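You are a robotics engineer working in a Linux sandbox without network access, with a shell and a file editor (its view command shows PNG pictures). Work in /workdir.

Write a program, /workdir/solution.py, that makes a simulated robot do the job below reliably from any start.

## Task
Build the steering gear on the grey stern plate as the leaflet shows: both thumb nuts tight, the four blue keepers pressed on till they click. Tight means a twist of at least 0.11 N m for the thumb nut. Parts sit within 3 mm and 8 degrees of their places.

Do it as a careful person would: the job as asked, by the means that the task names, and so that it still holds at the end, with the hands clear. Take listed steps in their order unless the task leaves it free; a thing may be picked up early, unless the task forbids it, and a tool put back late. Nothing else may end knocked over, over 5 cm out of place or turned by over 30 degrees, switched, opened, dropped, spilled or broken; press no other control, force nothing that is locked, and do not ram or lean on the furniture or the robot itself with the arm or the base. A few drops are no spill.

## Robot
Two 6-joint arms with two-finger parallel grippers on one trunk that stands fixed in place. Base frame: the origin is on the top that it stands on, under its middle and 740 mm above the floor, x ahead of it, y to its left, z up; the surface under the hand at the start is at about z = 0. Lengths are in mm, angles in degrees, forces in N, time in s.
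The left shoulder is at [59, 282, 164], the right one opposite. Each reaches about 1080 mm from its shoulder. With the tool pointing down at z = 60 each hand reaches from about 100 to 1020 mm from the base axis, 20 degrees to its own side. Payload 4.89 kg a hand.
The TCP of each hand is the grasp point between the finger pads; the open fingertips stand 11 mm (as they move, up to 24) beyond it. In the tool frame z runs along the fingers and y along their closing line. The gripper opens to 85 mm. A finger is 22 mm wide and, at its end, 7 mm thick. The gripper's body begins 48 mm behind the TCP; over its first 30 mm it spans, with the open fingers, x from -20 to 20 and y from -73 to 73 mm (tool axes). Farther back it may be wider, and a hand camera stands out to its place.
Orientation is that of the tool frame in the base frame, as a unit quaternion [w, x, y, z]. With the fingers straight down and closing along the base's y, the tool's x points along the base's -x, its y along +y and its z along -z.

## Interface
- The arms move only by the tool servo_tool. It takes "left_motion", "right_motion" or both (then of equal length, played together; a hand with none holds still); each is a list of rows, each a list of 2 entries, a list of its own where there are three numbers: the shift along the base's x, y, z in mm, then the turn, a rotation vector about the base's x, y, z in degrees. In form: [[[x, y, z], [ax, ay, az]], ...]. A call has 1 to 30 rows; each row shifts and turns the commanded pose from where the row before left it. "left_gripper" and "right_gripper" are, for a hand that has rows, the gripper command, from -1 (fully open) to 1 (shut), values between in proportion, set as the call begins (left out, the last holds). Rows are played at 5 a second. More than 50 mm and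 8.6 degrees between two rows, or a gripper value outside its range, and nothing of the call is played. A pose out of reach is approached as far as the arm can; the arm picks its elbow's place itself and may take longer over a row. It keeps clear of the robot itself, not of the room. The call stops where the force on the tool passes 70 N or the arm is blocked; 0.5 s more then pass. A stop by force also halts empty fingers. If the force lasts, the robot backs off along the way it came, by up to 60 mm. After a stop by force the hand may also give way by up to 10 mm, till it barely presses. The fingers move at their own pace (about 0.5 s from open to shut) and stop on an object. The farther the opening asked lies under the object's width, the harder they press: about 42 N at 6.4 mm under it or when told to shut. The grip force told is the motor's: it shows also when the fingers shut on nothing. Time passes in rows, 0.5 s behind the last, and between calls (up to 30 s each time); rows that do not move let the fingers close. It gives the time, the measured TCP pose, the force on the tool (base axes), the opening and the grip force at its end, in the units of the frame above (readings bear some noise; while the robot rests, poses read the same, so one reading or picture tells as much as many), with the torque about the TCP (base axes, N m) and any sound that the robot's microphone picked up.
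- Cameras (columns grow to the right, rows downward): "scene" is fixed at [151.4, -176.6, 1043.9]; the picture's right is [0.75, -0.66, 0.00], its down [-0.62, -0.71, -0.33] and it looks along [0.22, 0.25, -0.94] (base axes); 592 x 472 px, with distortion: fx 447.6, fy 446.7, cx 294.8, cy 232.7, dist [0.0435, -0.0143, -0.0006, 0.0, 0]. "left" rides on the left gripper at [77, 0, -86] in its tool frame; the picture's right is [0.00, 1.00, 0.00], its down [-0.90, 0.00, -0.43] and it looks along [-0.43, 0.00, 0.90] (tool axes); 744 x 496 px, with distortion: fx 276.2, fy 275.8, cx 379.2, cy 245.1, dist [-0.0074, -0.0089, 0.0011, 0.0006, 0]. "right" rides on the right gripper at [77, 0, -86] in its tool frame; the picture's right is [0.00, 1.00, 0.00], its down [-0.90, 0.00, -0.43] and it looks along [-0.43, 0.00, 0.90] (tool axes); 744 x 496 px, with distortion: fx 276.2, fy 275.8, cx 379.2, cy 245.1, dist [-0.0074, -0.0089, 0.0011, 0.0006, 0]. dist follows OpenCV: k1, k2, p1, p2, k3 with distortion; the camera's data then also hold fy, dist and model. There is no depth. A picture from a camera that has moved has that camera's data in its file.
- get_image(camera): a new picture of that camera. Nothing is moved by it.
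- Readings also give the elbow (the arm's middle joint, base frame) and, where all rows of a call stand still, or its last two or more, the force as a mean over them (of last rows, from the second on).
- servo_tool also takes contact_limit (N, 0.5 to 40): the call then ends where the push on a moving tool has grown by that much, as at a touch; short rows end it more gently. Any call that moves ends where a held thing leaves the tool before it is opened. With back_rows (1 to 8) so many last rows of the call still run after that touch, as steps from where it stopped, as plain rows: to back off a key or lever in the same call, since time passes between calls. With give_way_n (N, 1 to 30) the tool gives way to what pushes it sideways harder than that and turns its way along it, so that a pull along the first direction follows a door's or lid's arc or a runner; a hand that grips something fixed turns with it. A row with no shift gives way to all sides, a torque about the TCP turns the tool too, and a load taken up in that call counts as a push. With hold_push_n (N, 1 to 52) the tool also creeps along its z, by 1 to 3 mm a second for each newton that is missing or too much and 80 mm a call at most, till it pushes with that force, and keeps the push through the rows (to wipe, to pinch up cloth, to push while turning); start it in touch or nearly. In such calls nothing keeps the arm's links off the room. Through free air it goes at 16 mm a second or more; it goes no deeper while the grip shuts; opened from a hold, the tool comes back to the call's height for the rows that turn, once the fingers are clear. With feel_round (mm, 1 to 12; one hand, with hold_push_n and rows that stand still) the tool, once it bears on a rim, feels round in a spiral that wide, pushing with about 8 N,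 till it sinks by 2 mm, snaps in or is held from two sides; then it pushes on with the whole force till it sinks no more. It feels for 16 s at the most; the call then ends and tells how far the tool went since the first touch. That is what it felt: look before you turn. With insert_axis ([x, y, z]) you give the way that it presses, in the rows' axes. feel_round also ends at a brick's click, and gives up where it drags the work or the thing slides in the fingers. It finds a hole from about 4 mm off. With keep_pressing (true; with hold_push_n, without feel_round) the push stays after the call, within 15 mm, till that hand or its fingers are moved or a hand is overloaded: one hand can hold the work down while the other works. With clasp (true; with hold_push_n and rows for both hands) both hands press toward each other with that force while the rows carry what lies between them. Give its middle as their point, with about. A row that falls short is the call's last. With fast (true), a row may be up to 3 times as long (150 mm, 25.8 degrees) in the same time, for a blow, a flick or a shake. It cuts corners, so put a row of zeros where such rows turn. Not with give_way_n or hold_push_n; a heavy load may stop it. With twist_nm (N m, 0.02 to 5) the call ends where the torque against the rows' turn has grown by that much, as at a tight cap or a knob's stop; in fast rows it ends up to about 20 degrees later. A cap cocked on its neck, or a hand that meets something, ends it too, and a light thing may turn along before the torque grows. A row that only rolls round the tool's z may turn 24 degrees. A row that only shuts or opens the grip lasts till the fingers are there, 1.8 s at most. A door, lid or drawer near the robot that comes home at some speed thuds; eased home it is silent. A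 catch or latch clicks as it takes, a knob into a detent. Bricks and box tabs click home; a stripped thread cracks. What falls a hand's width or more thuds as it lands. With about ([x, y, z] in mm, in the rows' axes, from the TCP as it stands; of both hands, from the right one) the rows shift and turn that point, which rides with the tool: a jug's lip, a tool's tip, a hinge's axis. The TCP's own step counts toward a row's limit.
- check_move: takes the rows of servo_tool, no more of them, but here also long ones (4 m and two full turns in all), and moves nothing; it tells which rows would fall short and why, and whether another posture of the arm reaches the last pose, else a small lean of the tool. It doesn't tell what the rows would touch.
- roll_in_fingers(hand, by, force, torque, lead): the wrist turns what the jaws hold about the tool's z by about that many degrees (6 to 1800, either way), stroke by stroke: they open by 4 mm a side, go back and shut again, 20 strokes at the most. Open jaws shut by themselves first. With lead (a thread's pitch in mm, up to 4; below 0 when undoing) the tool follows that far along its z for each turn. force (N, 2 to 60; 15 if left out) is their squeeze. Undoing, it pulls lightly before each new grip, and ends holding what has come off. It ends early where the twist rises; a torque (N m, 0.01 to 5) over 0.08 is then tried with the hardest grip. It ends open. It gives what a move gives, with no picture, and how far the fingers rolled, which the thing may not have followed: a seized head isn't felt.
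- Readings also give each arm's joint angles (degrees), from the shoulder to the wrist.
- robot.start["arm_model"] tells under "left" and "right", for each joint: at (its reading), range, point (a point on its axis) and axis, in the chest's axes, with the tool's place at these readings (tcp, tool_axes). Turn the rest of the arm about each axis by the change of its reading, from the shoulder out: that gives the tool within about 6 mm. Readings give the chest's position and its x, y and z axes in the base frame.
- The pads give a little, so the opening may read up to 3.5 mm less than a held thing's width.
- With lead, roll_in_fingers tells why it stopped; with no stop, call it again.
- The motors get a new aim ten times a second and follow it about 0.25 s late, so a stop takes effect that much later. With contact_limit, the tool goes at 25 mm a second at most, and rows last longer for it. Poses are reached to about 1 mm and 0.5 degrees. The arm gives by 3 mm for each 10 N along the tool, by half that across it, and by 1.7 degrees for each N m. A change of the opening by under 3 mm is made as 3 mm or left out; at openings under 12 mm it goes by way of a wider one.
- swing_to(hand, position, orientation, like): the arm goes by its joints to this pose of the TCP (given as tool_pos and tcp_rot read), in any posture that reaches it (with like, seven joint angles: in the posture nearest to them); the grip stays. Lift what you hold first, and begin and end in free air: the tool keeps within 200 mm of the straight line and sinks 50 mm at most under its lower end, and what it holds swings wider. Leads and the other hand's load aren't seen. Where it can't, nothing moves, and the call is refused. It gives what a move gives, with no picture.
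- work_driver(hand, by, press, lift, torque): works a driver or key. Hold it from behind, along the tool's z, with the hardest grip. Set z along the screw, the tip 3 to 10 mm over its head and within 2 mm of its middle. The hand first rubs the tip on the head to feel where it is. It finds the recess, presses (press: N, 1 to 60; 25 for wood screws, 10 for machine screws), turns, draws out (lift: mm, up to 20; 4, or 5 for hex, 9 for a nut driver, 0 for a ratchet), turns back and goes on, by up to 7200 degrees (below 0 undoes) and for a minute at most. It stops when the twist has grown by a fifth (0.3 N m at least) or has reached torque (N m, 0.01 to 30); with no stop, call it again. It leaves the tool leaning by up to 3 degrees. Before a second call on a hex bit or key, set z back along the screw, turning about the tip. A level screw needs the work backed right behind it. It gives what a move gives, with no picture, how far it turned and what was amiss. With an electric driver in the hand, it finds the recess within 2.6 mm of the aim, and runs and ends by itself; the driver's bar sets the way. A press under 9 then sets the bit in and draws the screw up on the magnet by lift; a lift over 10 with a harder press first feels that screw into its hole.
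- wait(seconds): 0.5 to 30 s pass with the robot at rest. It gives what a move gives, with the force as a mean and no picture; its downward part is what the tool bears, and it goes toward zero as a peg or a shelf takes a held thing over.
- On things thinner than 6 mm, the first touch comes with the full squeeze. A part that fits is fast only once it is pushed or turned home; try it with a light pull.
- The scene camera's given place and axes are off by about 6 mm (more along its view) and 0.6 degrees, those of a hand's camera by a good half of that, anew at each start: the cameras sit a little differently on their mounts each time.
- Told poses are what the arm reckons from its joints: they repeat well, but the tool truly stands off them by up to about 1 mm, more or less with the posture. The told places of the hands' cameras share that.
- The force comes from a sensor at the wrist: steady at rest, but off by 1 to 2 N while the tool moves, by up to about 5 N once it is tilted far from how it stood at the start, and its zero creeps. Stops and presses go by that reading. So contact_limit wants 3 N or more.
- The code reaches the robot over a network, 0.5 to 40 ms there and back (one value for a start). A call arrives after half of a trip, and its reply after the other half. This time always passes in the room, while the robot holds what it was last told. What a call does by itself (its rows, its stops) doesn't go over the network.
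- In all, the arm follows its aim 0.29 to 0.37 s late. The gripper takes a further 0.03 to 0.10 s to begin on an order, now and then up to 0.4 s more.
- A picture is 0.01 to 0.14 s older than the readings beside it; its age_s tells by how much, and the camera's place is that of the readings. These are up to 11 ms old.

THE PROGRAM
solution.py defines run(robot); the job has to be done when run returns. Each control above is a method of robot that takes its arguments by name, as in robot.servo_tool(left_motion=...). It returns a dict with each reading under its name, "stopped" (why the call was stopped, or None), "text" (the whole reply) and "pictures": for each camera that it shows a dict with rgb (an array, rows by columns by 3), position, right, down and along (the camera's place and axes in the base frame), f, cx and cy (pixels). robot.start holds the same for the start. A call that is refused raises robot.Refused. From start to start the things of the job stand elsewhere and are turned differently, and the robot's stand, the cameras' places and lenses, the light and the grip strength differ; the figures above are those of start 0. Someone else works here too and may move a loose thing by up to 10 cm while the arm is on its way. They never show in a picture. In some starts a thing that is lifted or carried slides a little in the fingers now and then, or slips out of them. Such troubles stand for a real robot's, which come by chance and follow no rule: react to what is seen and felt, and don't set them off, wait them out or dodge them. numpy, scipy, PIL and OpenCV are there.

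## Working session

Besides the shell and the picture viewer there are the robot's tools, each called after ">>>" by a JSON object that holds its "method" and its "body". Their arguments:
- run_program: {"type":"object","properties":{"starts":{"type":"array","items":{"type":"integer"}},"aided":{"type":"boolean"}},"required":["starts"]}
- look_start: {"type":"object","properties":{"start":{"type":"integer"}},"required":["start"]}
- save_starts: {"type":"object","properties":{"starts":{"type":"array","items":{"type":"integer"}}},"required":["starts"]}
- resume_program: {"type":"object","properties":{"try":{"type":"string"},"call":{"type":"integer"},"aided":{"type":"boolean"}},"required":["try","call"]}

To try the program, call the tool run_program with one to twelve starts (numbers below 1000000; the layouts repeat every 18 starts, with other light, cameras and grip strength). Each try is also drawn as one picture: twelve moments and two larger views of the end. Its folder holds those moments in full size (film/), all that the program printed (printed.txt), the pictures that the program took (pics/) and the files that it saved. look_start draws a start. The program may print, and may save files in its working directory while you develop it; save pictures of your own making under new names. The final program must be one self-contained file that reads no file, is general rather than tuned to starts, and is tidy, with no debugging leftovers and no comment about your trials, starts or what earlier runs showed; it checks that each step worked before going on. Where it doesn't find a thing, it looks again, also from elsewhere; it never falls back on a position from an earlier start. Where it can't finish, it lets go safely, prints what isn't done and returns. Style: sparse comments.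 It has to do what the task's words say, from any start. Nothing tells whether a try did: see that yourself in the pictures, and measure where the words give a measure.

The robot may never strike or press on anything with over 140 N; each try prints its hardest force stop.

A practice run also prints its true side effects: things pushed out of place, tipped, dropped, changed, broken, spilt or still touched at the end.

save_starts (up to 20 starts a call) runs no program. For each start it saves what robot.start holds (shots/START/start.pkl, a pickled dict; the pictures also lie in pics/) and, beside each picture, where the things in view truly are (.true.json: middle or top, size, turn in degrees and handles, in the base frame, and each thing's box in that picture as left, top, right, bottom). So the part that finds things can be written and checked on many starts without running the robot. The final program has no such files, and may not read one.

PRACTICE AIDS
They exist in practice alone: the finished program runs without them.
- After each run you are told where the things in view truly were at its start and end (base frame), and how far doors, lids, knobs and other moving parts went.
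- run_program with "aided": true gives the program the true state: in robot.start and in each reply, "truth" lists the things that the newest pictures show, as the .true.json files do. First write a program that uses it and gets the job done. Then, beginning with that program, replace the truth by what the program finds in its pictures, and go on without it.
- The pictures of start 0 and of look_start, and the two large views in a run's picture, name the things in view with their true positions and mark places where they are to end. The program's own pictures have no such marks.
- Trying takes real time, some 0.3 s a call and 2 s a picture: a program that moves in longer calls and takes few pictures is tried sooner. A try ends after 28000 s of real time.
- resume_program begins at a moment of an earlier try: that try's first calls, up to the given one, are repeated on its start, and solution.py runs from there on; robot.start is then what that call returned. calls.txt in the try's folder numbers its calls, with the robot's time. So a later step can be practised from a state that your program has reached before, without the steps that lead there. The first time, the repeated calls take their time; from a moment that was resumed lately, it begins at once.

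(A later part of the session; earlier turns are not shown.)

```bash
cd /workdir && export OMP_NUM_THREADS=1 && python3 build.py dev_log.py && wc -l solution.py src/*.py && python3 -c "import solution" && cat build.py && cat dev_log.py | head -100
```

```text
  2470 solution.py
    90 src/a_geom.py
   148 src/b_shape.py
   103 src/c_parts.py
   227 src/d_vision.py
   212 src/e_arm.py
   192 src/f_cell.py
   309 src/g_find.py
   140 src/h_survey.py
   255 src/i_grasp.py
   212 src/j_hands.py
   204 src/k_build.py
   279 src/l_fasten.py
  4841 total
import glob,sys
s=''.join(open(f).read() for f in sorted(glob.glob('/workdir/src/*.py')))
open('/workdir/core.py','w').write(s)
for f in sys.argv[1:]: s+='\n\n'+open(f).read()
open('/workdir/solution.py','w').write(s.rstrip()+'\n')
import pickle,time,sys,traceback,re
np.set_printoptions(precision=2,suppress=True,linewidth=200)
LOG=open('log.txt','w'); B=None; NCALL=[0]; T=[0.0]
def log(*a): print(*a,file=LOG,flush=True)
def rel(p): return B.plate.pose.local(p) if B is not None and hasattr(B,'plate') else p
def callers():
    f=sys._getframe(2); out=[]
    while f:
        if f.f_code.co_name not in ('play','move','read','rest','<listcomp>','<genexpr>','wrapped','look','look_'): out.append(f.f_code.co_name)
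        f=f.f_back
    return '<'.join(out[:2])
class Spy:
    def __init__(s,r): s.r=r; s.start=r.start; s.Refused=r.Refused
    def __getattr__(s,n):
        def wrapped(**k):
            rep=getattr(s.r,n)(**k); NCALL[0]+=1
            if 'time_s' in rep: T[0]=rep['time_s']
            if n in('servo_tool','roll_in_fingers','wait','swing_to'):
                who=callers()
                side=k.get('hand') or ('left' if 'left_motion' in k else 'right' if 'right_motion' in k else None)
                if side is None:
                    f=sys._getframe(1); side=f.f_locals['self'].side if 'self' in f.f_locals and hasattr(f.f_locals['self'],'side') else 'left'
                arm=B.arms[SIDES.index(side)]
                p=np.array(rep[side+'_tool_pos'])+arm.mount.bias
                extra=[l for l in rep['text'].split('\n') if not re.match(r'(left|right)_|time_s|chest|stopped',l) and l.strip()]
                log(f"#{NCALL[0]} {T[0]:.0f}s {side[0]} {n[:4]} {who} p{rel(p)} F{np.array(rep[side+'_force'])} T{np.array(rep[side+'_torque'])} g{rep[side+'_finger_gap']}/{rep[side+'_grip_force']}",(rep['stopped'] or '')[:90].replace('the force on the tool changed by as much as was asked','TOUCH').split(';')[0],' '.join(extra)[:500])
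            return rep
        return wrapped
def pack(v):
    return dict(jpg=v.rgb,told=(v.told.p,v.told.R),focus=v.focus,centre=v.centre,dist=v.dist,own=v.own,side=v.side,error=v.mount.error.copy(),bias=v.mount.bias.copy(),balls=v.balls,hands=v.hands,grey=v.mount.grey)
_look=Cell.look
def look_(self,arm):
    v=_look(self,arm); v.side=arm.side; v.hands=[(a.at.p,a.at.R,a.gap) for a in (arm,self.other(arm))]; return v
Cell.look=look_
def scene(self): return [(b.name,b.pose.p.copy(),b.pose.R.copy()) for b in self.fixtures+self.parts]
NM=[0]
_measure=Hands.measure
def measure(self,part,supports,*a,**k):
    before=scene(self); p0=part.pose; s0=[b.pose for b in supports]
    r=_measure(self,part,supports,*a,**k); NM[0]+=1
    pickle.dump(dict(views=[pack(v) for v in part.views],before=before,after=scene(self),part=(self.fixtures+self.parts).index(part),supports=[(self.fixtures+self.parts).index(b) for b in supports]),open(f'm{NM[0]:02d}.pkl','wb'))
    log(f'MEASURE m{NM[0]:02d}',part.name,np.round(r,2),'at',rel(part.pose.p),'moved',part.pose.p-p0.p,np.degrees(rotvec(part.pose.R@p0.R.T)),'tilt',round(angle(part.pose.R[:,2],Z),1),'sup',[(rel(b.pose.p),round(heading(b.pose.R[:,0])-heading(self.plate.pose.R[:,0]),1) if b.name not in ROUND else '') for b in supports],'own',[v.own[:3] for v in part.views])
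    return r
Hands.measure=measure
_confirm=Hands.confirm
def confirm(self,view,part):
    out=[]
    for body in self.things(*self.fixtures,*self.fitted):
        if np.linalg.norm(body.middle-part.middle)<110+body.shape.radius:
            others=self.things(body); t=Body(body.shape,body.pose)
            fit([view],[(t,spreads(1.2,1.2,0.5,1.5,1.5,2))],others=others,reach=5,cameras=False)
            sc,n=agreement([view],t,others,slack=1.0); out.append(f"{'*'*(body is part)}{body.name[:4]} {sc:.2f}/{n} d{np.linalg.norm(t.middle-body.middle):.1f}")
    log('CONFIRM',*out); NM[0]+=1
    pickle.dump(dict(views=[pack(view)],before=scene(self),after=scene(self),part=(self.fixtures+self.parts).index(part),supports=[]),open(f'c{NM[0]:02d}.pkl','wb'))
    return _confirm(self,view,part)
Hands.confirm=confirm
_pick=Hands.pick
def pick(self,part,plan):
    a,b=part.pose@plan.tool,plan.goal@plan.tool
    log(f'PICK {part.name} at {rel(part.pose.p)} {plan.arm.side} lean {angle(a.R[:,2],-Z):.0f}/{angle(b.R[:,2],-Z):.0f} score {plan.score:.2f} tip {plan.tool((0,0,tip_reach(plan.width)))} to {rel(plan.goal.p)} cpu {time.process_time():.0f}')
    return _pick(self,part,plan)
Hands.pick=pick
_find=find_parts
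def find_parts(views,known,wanted,low,high):
    r=_find(views,known,wanted,low,high); log('FIND',len(views),wanted,[(b.name[:4],round(float(s),2),rel(b.middle).round(),round(angle(b.pose.R[:,2],Z))) for b,s in r])
    if len(views)<8 or len(r)<sum(wanted.values()):
        NM[0]+=1; pickle.dump(dict(views=[pack(v) for v in views],before=scene(B),wanted=wanted,low=low,high=high),open(f'f{NM[0]:02d}.pkl','wb'))
    return r
_print=print
def print(*a,**k):
    _print(*a,**k)
    if 'file' not in k: log('PRINT',*a)
def state(b):
    all_=b.fixtures+b.parts
    return dict(scene=[(n,p.tolist(),R.tolist()) for n,p,R in scene(b)],mounts={a.side:(a.mount.error.tolist(),a.mount.bias.tolist(),a.mount.grey.tolist()) for a in b.arms},
        seats=[(all_.index(s.part) if s.part else None,bool(s.fast)) for s in b.seats],model=b.arms[0].robot.start['arm_model'],last=[p.tolist() for p in b.last_seen],call=NCALL[0])
_next=Builder.next_step
def next_step(self):
    r=_next(self); log('STEP',r and r[0],'call',NCALL[0],'t',T[0],'cpu',round(time.process_time()))
    pickle.dump(state(self),open(f's{NCALL[0]:04d}.pkl','wb')); return r
Builder.next_step=next_step
_review=Builder.review; _round=Survey.look_round; LAST=[None]
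def look_round(self,*a): LAST[0]=_round(self,*a); return LAST[0]
Survey.look_round=look_round
def review(self):
    before=scene(self); _review(self); NM[0]+=1; views=LAST[0]
    pickle.dump(dict(views=[pack(v) for v in views],before=before,after=scene(self),part=1,supports=[]),open(f'r{NM[0]:02d}.pkl','wb'))
    log(f'REVIEW r{NM[0]:02d}',len(views),*[f"{s.kind[:3]} {agreement(views,s.part,self.things(),1.0)[0]:.2f} {rel(s.part.pose.p).round(1)}"+(f" y{heading(s.part.pose.R[:,0])-heading(self.plate.pose.R[:,0]):.1f} t{angle(s.part.pose.R[:,2],Z):.1f}" if s.kind in SWINGING else '') for s in self.seats if s.part])
Builder.review=review
def dev_run(robot,job):
    global B
    B=Builder(Spy(robot))
    try: job(B)
    except Exception: log(traceback.format_exc()); _print(traceback.format_exc()[-600:])
    B.finish()
    _print('calls',NCALL[0],'time',T[0],'cpu',round(time.process_time()))
def run(robot): dev_run(robot,lambda b:b.build())
```

```bash
cd /workdir && cat src/k_build.py src/l_fasten.py
```

```text
# ---------------------------------------------------------------- fitting the parts

TAPS = [rot(Z, yaw) @ X * radius for radius, count in ((0, 1), (0.5, 5), (1.1, 8)) for yaw in np.arange(count) * 360 / count]
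LINK_DIP, FAIR_SCORE = 5.0, -0.38
HIGHEST = dict.fromkeys(KIT, 2.3) | {"nut": 8.0, "keeper": 4.5}


class Seat:
    """A place for a part: on the plate, or so far from the pins, shafts or holes of the parts that it goes on.

    The part starts to go in at entry above it, with the tool leaning by steepest at most, and is pushed home with push.
    """

    def __init__(self, kind, at, entry, steepest, push, yaws=(0,), on=()):
        self.kind, self.at, self.entry, self.steepest, self.push, self.yaws = kind, at, entry, steepest, push, yaws
        self.on, self.part, self.fast, self.presses = on, None, False, 0

    def supports(self):
        return [seat.part for seat, _ in self.on]

    def pins(self):
        return np.array([seat.part.pose(point) for seat, point in self.on])

    def pose(self, plate):
        if self.kind == "keeper":
            (below, point), = self.on
            return below.part.pose @ Pose(point + self.at)
        ahead = np.subtract(*self.pins()) if self.kind in LINKS else plate.R[:, 0]
        return Pose(self.pins().mean(0) + self.at if self.on else plate(self.at), rot(Z, heading(ahead)))


def leaflet_seats():
    """The seats in the leaflet's order."""
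    servo = Seat("servo", (-100, 40, 12), 15.5, 22, 8)
    nuts = [Seat("nut", (*at, 52), 12, 12, 3, ALL_ROUND) for at in STUDS]
    bushes = [Seat("bush", (*at, 35.6), 18, 12, 12, ALL_ROUND) for at in TUBES]
    red, green = [Seat(kind, 0 * Z, 32.5, 65, 5, on=[(bush, (0, 0, 28.3))]) for kind, bush in zip(TILLERS, bushes)]
    horn = Seat("horn", -12 * Z, 12, 12, 12, on=[(servo, (0, -14, 64))])
    pins = [(red, (-40, 0, PIN_TOP)), (green, (-40, 0, PIN_TOP)), (green, (-70, 0, PIN_TOP)), (horn, (30, 0, PIN_TOP))]
    links = [Seat(kind, -14.5 * Z, 14.5, 12, 4, (0, 180), ends) for kind, ends in zip(LINKS, (pins[:2], pins[2:]))]
    keepers = [Seat("keeper", -9 * Z, 9, 12, 3, ALL_ROUND, [pin]) for pin in pins]
    return [servo, *nuts, *bushes, red, green, horn, *links, *keepers]


class Fitter(Hands):
    """Brings parts to their seats."""

    def aim_for(self, seat, near):
        """The seat's pose, turned as near to a pose as the part's symmetry allows."""
        goal = seat.pose(self.plate.pose)
        if seat.kind in ROUND:
            return Pose(goal.p, between(near.R[:, 2], goal.R[:, 2]) @ near.R)
        return min((goal.turned(rot(Z, yaw)) for yaw in seat.yaws), key=lambda pose: pose.gap_to(near)[1])

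    def height(self, seat, part):
        return part.pose.p[2] - seat.pose(self.plate.pose).p[2]

    def sits(self, seat, part):
        """Whether a part is in its seat; it may still have to be swung round, screwed down or pressed on."""
        goal = self.aim_for(seat, squared(part).pose)
        askew = angle(part.pose.R[:, 2], Z) if seat.kind in SWINGING else goal.gap_to(part.pose)[1]
        aside = part.pose.p - goal.p if seat.kind in SWINGING else part.middle - goal(part.shape.middle)
        return np.hypot(*aside[:2]) < 2.5 and askew < 9 and -3 < self.height(seat, part) < HIGHEST[seat.kind]

    def fetch(self, seat):
        """Takes a part for a seat in a grasp that serves there, by way of the mat if it has to."""
        goal = seat.pose(self.plate.pose)
        goal = Pose(goal.p, rot(Z, heading(goal.R[:, 0])))
        for attempt in range(7):
            parts = [squared(part) for part in self.things(*self.fitted) if part.name == seat.kind]
            if not parts:
                raise Trouble(f"no {seat.kind} is in sight")

            def onward(body):
                return self.plan(body, goal, seat.yaws, seat.steepest, self.things(part))

            plans, stopover = [], None
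            for part in parts:
                self.costs = {}
                plans.append((onward(part), part))
            plan, chosen = max(plans, key=lambda pair: pair[0].score if pair[0] else -np.inf)
            for part in parts if not plan or plan.score < FAIR_SCORE - 0.2 * attempt else ():
                self.costs = {}
                if stopover := self.plan_stopover(part, onward):
                    break
            if stopover:
                self.pick(part, stopover)
                self.lay_down(stopover.arm, stopover.goal)
            elif plan:
                self.pick(chosen, plan)
                return plan
            else:
                self.free(parts[attempt % len(parts)])
            self.search(seat.kind)
        raise Trouble(f"the {seat.kind} doesn't come to lie well")

    def carry(self, seat, plan):
        """Takes the held part high over its seat, and the other hand to where it can watch."""
        arm, tool = plan.arm, plan.goal @ plan.arm.grasp.inv()
        high = 60 if seat.kind == "servo" else seat.entry + 14
        tools = [tool.shifted(Z * high), tool, backed(tool, 40), tool.shifted(Z * (high + 15))]
        self.make_way(arm, tools, 30)
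        self.travel(arm, tools[0])
        marks = np.vstack([plan.goal.shifted(Z * rise)(arm.held.shape.points[::25]) for rise in (seat.entry, high)])
        self.post_watcher(arm, marks.mean(0), marks, tools)

    def line_up(self, arm, seat):
        """Brings the held part to just above its seat, by what both cameras show."""
        part, above = arm.held, Pose(Z * (seat.entry + 3))
        score = self.measure(part, seat.supports(), spreads_in(arm.at.R, 2.5, 0.8, 2.5, 3, 6, 3), 8)
        for _ in range(4):
            if score < 0.55 or abs(arm.gap - arm.pinch) > 2.2 or angle(part.pose.R[:, 2], Z) > 25:
                raise Trouble(f"the {part.name} doesn't sit well in the fingers")
            tool = self.aim_for(seat, part.pose) @ above @ arm.grasp.inv()
            arm.glide(Pose(np.r_[tool.p[:2], max(tool.p[2], arm.aim.p[2])], tool.R), tool, step=8, turn=3)
            score = self.measure(part, seat.supports(), spreads_in(arm.at.R, 1, 1, 1, 1.5, 3, 1.5), 4)
            off, askew = part.pose.gap_to(self.aim_for(seat, part.pose) @ above)
            if off < 1.5 and askew < 1.5:
                return

    def tap_in(self, arm, place, tip=(0, 0, 0), lift=1.0):
        """Taps round about till the held part's tip goes in; place(shift) is its pose with the tip so far off the rim."""
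        part, rim = arm.held, place(0 * Z)(tip)[2]
        for offset in TAPS:
            arm.steer([place(offset + 1.5 * Z + shift * (1, 1, lift)) @ arm.grasp.inv() for shift in arm.zigzag()])
            arm.feel(-Z * 5.5, 0.7, 5)
            if part.pose(tip)[2] < rim - 2.5:
                return True
            arm.move(arm.aim.shifted(Z * 2.5))
        return False

    def hook_on(self, arm, seat):
        """Puts a link's first eye on its pin, swings that tiller till the second eye is over its own, and lowers it."""
        part, tiller = arm.held, seat.supports()[0]
        level = self.aim_for(seat, part.pose)
        first, second = seat.pins()
        eye = X * (part.shape.high[0] - 7) * np.sign(level.local(first)[0])
        turns = np.arange(-20, 20, 0.02)
        spoke = (first - tiller.pose.p) * (1, 1, 0)
        arc = first + np.outer(np.cos(np.radians(turns)) - 1, spoke) + np.outer(np.sin(np.radians(turns)), np.cross(Z, spoke))

        def spanning(a, b):
            R = between(level.R @ eye, a - b) @ level.R
            return Pose(a - R @ eye, R)

        def swung(target, dip):
            return np.abs(np.linalg.norm(arc - Z * dip - target * (1, 1, 0) - Z * second[2], axis=1) - 2 * abs(eye[0])).argmin()

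        def over_second(shift):
            return spanning(arc[swung(second + shift, LINK_DIP)] + Z * (shift[2] - LINK_DIP), second + shift)

        if not (self.tap_in(arm, spanning(first, second + Z * LINK_DIP).shifted, eye)
                and self.tap_in(arm, over_second, -eye, lift=0)):
            return False
        best = swung(second, 0)
        for body in self.fitted:
            if body is tiller or body.name in TILLERS and seat.kind == "drag link":
                body.pose = body.pose.turned(rot(Z, turns[best]))
            elif body.name == "tie bar":
                body.pose = body.pose.shifted((arc[best] - first) * 4 / 7)
        arm.move(arm.aim.turned(between(part.pose.R @ eye, first - second), part.pose(-eye * 0.6)), step=1, turn=1)
        return True

    def push_home(self, arm, seat):
        """Lowers the held part till it bears; tells whether it has gone all the way."""
        part, down = arm.held, -seat.pose(self.plate.pose).R[:, 2]
        for _ in range(5 if seat.push > 3 else 0):
            arm.feel(down * max(0.5, self.height(seat, part) - 1), 1.5, 6)
            if self.height(seat, part) < 1.5:
                break
        arm.feel(down * (np.clip(self.height(seat, part), 0, 8) + 1 + seat.push / 3), 0.7, seat.push)
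        arm.move(arm.at)
        return self.height(seat, part) < HIGHEST[seat.kind]

    def insert(self, arm, seat):
        for _ in range(3):
            self.line_up(arm, seat)
            above = arm.aim.p[2] + 6
            rim = self.aim_for(seat, arm.held.pose) @ Pose(Z * seat.entry)
            entered = self.hook_on(arm, seat) if seat.kind in LINKS else self.tap_in(arm, rim.shifted)
            if entered and self.push_home(arm, seat):
                return
            arm.glide(arm.aim.shifted(Z * (above - arm.aim.p[2])), step=3, contact_limit=15)
        raise Trouble(f"the {arm.held.name} doesn't go in")

    def fit_part(self, seat):
        self.search(seat.kind)
        for arm in self.arms:
            arm.clicked = False
        part = next((part for part in self.things(*self.fitted) if part.name == seat.kind and self.sits(seat, part)), None)
        if not part:
            plan = self.fetch(seat)
            arm, part = plan.arm, plan.arm.held
            self.carry(seat, plan)
            self.insert(arm, seat)
            self.release(arm)
            score = self.measure(part, seat.supports(), spreads(0.8, 0.8, 3, 2, 2, 4), 6)
            if score < 0.55 or not self.sits(seat, part):
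                self.lose(part)
                raise Trouble(f"the {part.name} hasn't stayed in its seat")
        seat.part, seat.fast = part, seat.kind == "keeper" and any(arm.clicked for arm in self.arms)
        self.fitted.append(part)


# ---------------------------------------------------------------- fastening, and the whole job

NUT_GRIP_LEVEL, NUT_LIGHT_GAP, NUT_OPEN_GAP = 67.2, 18.5, 31.0
RUN_TWIST, TIGHT_TWIST, PROOF_TWIST = 0.1, 0.25, 0.18
TILLER_PLAY = Pose(2.5 * X, rot(Y, -1.6))
TOPS = {"red tiller": 18, "green tiller": 18, "horn": 14, "keeper": 13}


class Builder(Fitter):
    def __init__(self, robot):
        super().__init__(robot)
        self.seats, self.centred = leaflet_seats(), False

    def wrench(self, centre, nut):
        """The arm that can turn widest round a nut, its upright pose in mid turn, and half of the turn."""
        tools, things = [Pose(centre, upright(yaw)) for yaw in range(0, 360, 5)], self.things(nut)
        free = [finger_room(tool, 22, things) > 1.5 and hand_room(tool, 22, things) > 3 for tool in tools]
        for half in (120, 90, 60, 50, 45, 40, 30, 20):
            options = []
            for arm, (i, tool) in itertools.product(self.arms, enumerate(tools)):
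                q = arm.joints(tool)
                if q is not None and abs(q[5]) + half < 165 and np.roll(free, half // 5 - i)[:2 * half // 5 + 1].all():
                    options.append((self.strain(arm, tool), arm, tool))
            for strain, arm, tool in sorted(options, key=lambda option: option[0]):
                turns = [tool.turned(rot(Z, turn)) for turn in np.linspace(-half, half, 9)]
                if strain < np.inf and all(self.clear(arm, pose, hand=False, alone=True) for pose in turns):
                    self.make_way(arm, turns, 30)
                    return arm, tool, half
        raise Trouble("there is no room to turn the nut")

    def tighten(self, seat):
        """Runs a nut down in strokes with a light grip, tightens it with a hard one, and tries whether it holds."""
        nut = seat.part
        arm, tool, half = self.wrench(self.plate.pose((*seat.at[:2], NUT_GRIP_LEVEL + tip_reach(21))), nut)
        arm.grip(NUT_OPEN_GAP)
        self.travel(arm, tool.shifted(Z * 25))
        if arm.feel(-Z * 25, 4, 5):
            self.spurned.append((arm, tool))
            raise Trouble("the fingers met something on the way to the nut")
        turned, stiff = 0, False
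        while not seat.fast and turned < 4500:
            back = wrap(heading(arm.aim.R[:, 0]) - heading(tool.R[:, 0])) - half
            arm.roll(back, 23.5, NUT_OPEN_GAP, np.clip(tool.p - arm.aim.p, -3, 3))
            if stiff:
                stiff, stroke = arm.roll(min(2 * half - 10, 50), 2, 0, twist_nm=TIGHT_TWIST)
                if stiff:
                    arm.rest(1.0)
                    held, slip = arm.roll(8, 1, 0, twist_nm=PROOF_TWIST)
                    seat.fast = held and slip < 4
            else:
                stiff, stroke = arm.roll(2 * half, 23.5, NUT_LIGHT_GAP, -0.8 * Z, twist_nm=RUN_TWIST)
                stiff |= turned > 2600
                if arm.gap < 19:
                    arm.grip(0)
            turned += max(stroke, 30)
            if arm.gap < 17:
                self.unseat(seat)
                raise Trouble("the nut isn't on its stud")
        arm.grip(NUT_OPEN_GAP)
        arm.move(backed(arm.aim, 35), step=8)
        nut.pose = self.aim_for(seat, nut.pose)
        score = self.measure(nut, [], spreads(0.3, 0.3, 3, 0.5, 0.5, 4), 5)
        if not seat.fast or score > 0.6 and self.height(seat, nut) > 3:
            seat.fast = False
            raise Trouble("the nut doesn't get tight on the servo")

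    def stance(self, points, support, keeper):
        """The arm and pose to hold the support down at one point, and the other's pose to press the keeper at the next."""
        options = {}
        for arm, role in itertools.product(self.arms, (0, 1)):
            options[arm, role], things = [], self.things(self.seats[0].part, *(support, keeper)[:role + 1])
            for azimuth, lean in itertools.product(range(0, 360, 20), (15, 25, 35, 45, 55)):
                pose = prod(points[role], azimuth, lean)
                cost = self.strain(arm, pose) + (lean / 100) ** 2
                if cost < np.inf and min(leeway(body, things, 5) for body in gripper_at(pose.shifted(-Z * 3 * role), 0)) > 2:
                    balls = np.delete(arm.balls(arm.joints(pose), 0), LINK_BALLS + np.array([0, 1, 4, 5]), 0)
                    options[arm, role].append((cost, pose, balls))
        pairs = []
        for arm in self.arms:
            for (a, hold, own), (b, press, theirs) in itertools.product(options[arm, 0], options[self.other(arm), 1]):
                room = (cdist(own[:, :3], theirs[:, :3]) - own[:, 3:] - theirs[:, 3]).min()
                apart = gripper_at(hold, 0)[0].clearance(gripper_at(press, 0)[0], 9) if room > 8 else 0
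                if apart > 4:
                    pairs.append((a + b - min(room, 25) / 100 - min(apart, 9) / 40, (arm, hold, press)))
        if not pairs:
            raise Trouble("there is no room to press the keeper on")
        return min(pairs, key=lambda pair: pair[0])[1]

    def press_on(self, seat):
        """One hand holds the hub down, so that the arm stays level, while the other presses the keeper till it clicks."""
        keeper, (support,) = seat.part, seat.supports()
        away = unit((support.pose.p - keeper.pose.p) * (1, 1, 0))

        def points():
            return np.array([support.pose(Z * TOPS[support.name]) + 4.5 * away, keeper.pose(Z * TOPS["keeper"])])

        planned = points()
        holder, hold, press = self.stance(planned, support, keeper)
        presser = self.other(holder)
        self.spurned.append((presser, press))
        for arm in self.arms:
            arm.grip(0)
            arm.clicked = False
        self.make_way(holder, [backed(hold, 50), hold], 25)
        self.travel(holder, backed(hold, 50))
        self.travel(presser, backed(press, 50), shoo=False)
        if self.measure(keeper, [support], spreads(1.5, 1.5, 1, 1, 1, 4), 6) < 0.55 or not self.sits(seat, keeper):
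            raise Trouble("the keeper doesn't show on its pin")
        hold, press = [pose.shifted(shift + Z * rise) for pose, shift, rise in zip((hold, press), points() - planned, (3, 5))]
        holder.glide(backed(hold, 12), hold, step=10)
        presser.glide(backed(press, 12), press, step=10)
        holder.read(presser.rest())
        zeros = holder.force, presser.force
        if not holder.feel(-Z * 8, 0.7, 3):
            raise Trouble(f"the fingers don't meet the {support.name}")
        for push in (12, 32, 32):
            holder.bear(zeros[0], 2 * away - Z * push)
        for _ in range(16):
            load = presser.force - zeros[1]
            if load[2] > 22 or presser.at.p[2] < press.p[2] - 10:
                break
            presser.move(presser.aim.shifted(load * (1, 1, 0) / 8 - Z * 1.3), step=0.8)
            presser.rest()
            if presser.clicked:
                seat.fast = True
                break
        for arm, pose in ((presser, press), (holder, hold)):
            arm.move(pose, step=1.5)
            arm.move(backed(pose, 45), step=15)
        seat.fast |= holder.clicked or presser.clicked
        seat.presses += 1
        score = self.measure(keeper, [support], spreads(1, 1, 1, 1, 1, 4), 4)
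        if not seat.fast or score < 0.55:
            raise Trouble("the keeper hasn't clicked on")

    def straighten(self, seat, swing, sag, tries=3):
        """Sets a tiller or the horn level and amidships by its hub, with all that is linked to it; tells whether it is.

        A tiller only stays level with its stock against the far side of the bush.
        """
        part, (below, point) = seat.part, seat.on[0]
        goal = (below.pose(self.plate.pose) @ Pose(point)).shifted(seat.at)
        goal = goal @ TILLER_PLAY if seat.kind in TILLERS else goal
        for attempt in range(tries + 1):
            swung = abs(wrap(heading(part.pose.R[:, 0]) - heading(goal.R[:, 0])))
            if swung < swing + min(attempt / 3, 0.6) and angle(part.pose.R[:, 2], Z) < sag:
                return True
            self.costs = {}
            plan = attempt < tries and self.plan(part, goal, (0,), 12, self.things(part))
            if not plan:
                return False
            arm = plan.arm
            self.take(part, plan)
            turn, shift = rotvec(goal.R @ part.pose.R.T), goal.p + Z - part.pose.p
            poses = [part.pose.turned(spin(turn * share)).shifted(shift * share) for share in (0.25, 0.5, 0.75, 1)]
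            arm.move(*[pose @ arm.grasp.inv() for pose in poses], turn=2)
            arm.feel(-Z * 3, 0.7, 4)
            arm.move(arm.at)
            self.release(arm)
            fitted = set(self.fitted)
            self.review()
            if fitted != set(self.fitted):
                raise Trouble("the parts don't sit as they did")

    def centre(self):
        self.review()
        if all(seat.part for seat in self.seats):
            red, green, horn = [seat for seat in self.seats if seat.kind in SWINGING]
            for seat, swing, sag in ((green, 1.5, 5.0), (red, 2.5, 3.0), (horn, 3.5, 5.0)):
                self.straighten(seat, swing, sag)
            self.centred = self.straighten(green, 1.2, 2.2, tries=10) or self.straighten(green, 1.5, 4.0)
        if not self.centred:
            raise Trouble("the gear doesn't stand amidships")

    def unseat(self, seat):
        """Gives up a seat's part, and what was fitted on it, to be looked for anew."""
        for other in self.seats:
            if other.part and any(below is seat for below, _ in other.on):
                self.unseat(other)
        self.lose(seat.part)
        seat.part, seat.fast, seat.presses, self.centred = None, False, 0, False

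    def review(self):
        """Looks which parts are in their seats, up to the first empty one, and how the linkage has swung."""
        def best(poses):
            near, spread = self.things(seat.part), ANYHOW if seat.on else SEATED
            bodies = [refit(Body(SHAPES[seat.kind], pose, seat.kind), views, near, 5, spread) for pose in poses]
            scores = [agreement(views, body, near, slack=1.0) for body in bodies]
            scores = [score * min(1, count / 60) * self.sits(seat, body) for body, (score, count) in zip(bodies, scores)]
            return bodies[np.argmax(scores)], max(scores)

        views = self.look_round(self.plate.pose((-50, 0, 0)), 200, 55)
        if len(views) < 3:
            raise Trouble("the hands find no places to look at the plate from")
        fit(views, [], [self.plate], self.things(self.plate), reach=4)
        awaited = next((seat.kind for seat in self.seats if not seat.part), None)
        for seat in self.seats:
            if not seat.part and not (seat.kind == awaited and awaited in self.missing() and all(seat.supports())):
                continue
            pose = seat.part.pose if seat.part else seat.pose(self.plate.pose)
            poses = [pose] + [self.aim_for(seat, pose).shifted(Z * rise) for rise in (0, 4)]
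            found, score = best(poses)
            if score < 0.75 and seat.kind in SWINGING:
                found, score = best(poses + [pose.turned(rot(Z, yaw)) for yaw in range(-180, 180, 5)])
            carrying = any(other.part and below is seat for other in self.seats for below, _ in other.on)
            if not seat.part and score > 0.7:
                seat.part = found
                self.parts.append(found)
                self.fitted.append(found)
            if seat.part and score > 0.5:
                seat.part.pose, seat.part.views = found.pose, views
            elif seat.part and not (seat.fast or carrying):
                self.unseat(seat)

    def next_step(self):
        """What the leaflet asks for next, in words and as a call."""
        for seat in self.seats:
            if not seat.part:
                return f"fit the {seat.kind}", functools.partial(self.in_line, self.fit_part, seat)
            if seat.kind == "nut" and not seat.fast:
                return "tighten the nut", functools.partial(self.tighten, seat)
        for seat in self.seats:
            if seat.kind == "keeper" and not seat.fast and seat.presses < 4:
                return "press the keeper on", functools.partial(self.in_line, self.press_on, seat)
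        return None if self.centred else ("centre the linkage", self.centre)

    def in_line(self, action, seat):
        """Straightens what a seat's part goes on, where that has swung or sagged far, and then acts."""
        for below, _ in seat.on:
            if below.kind in SWINGING:
                self.straighten(below, 6, 4.7 if action == self.press_on else 5.5)
        action(seat)

    def build(self):
        self.find_fixtures()
        self.search()
        self.work()

    def work(self):
        """Takes the steps in turn; after trouble it looks at how things stand, and goes on from there."""
        failures, disturbed = collections.Counter(), False
        while step := self.next_step():
            words, call = step
            progress = sum(bool(seat.part) + seat.fast for seat in self.seats)
            self.caution = 20 * min(failures[progress], 3)
            try:
                if disturbed:
                    self.review()
                    disturbed = False
                else:
                    call()
                    self.spurned = []
            except Trouble as trouble:
                print(f"Trouble while trying to {words}: {trouble}")
                failures[progress] += 1
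                if failures[progress] > 6 or failures.total() > 25:
                    return
                disturbed |= min(self.plate.distance(np.array([arm.at.p * (1, 1, 0) for arm in self.arms]))) < 120
                self.recover()

    def finish(self):
        """Takes the hands clear and tells what isn't done."""
        self.recover()
        undone = [f"a {seat.kind} isn't fitted" for seat in self.seats if not seat.part]
        undone += [f"a {seat.kind} isn't fast" for seat in self.seats
                   if seat.part and seat.kind in ("nut", "keeper") and not seat.fast]
        undone += [] if self.centred else ["the linkage isn't centred"]
        print("Not done: " + "; ".join(undone) if undone else "The steering gear is built.")


def run(robot):
    builder = Builder(robot)
    try:
        builder.build()
    except Exception as trouble:
        print(f"Stopped: {trouble!r}")
    builder.finish()
```

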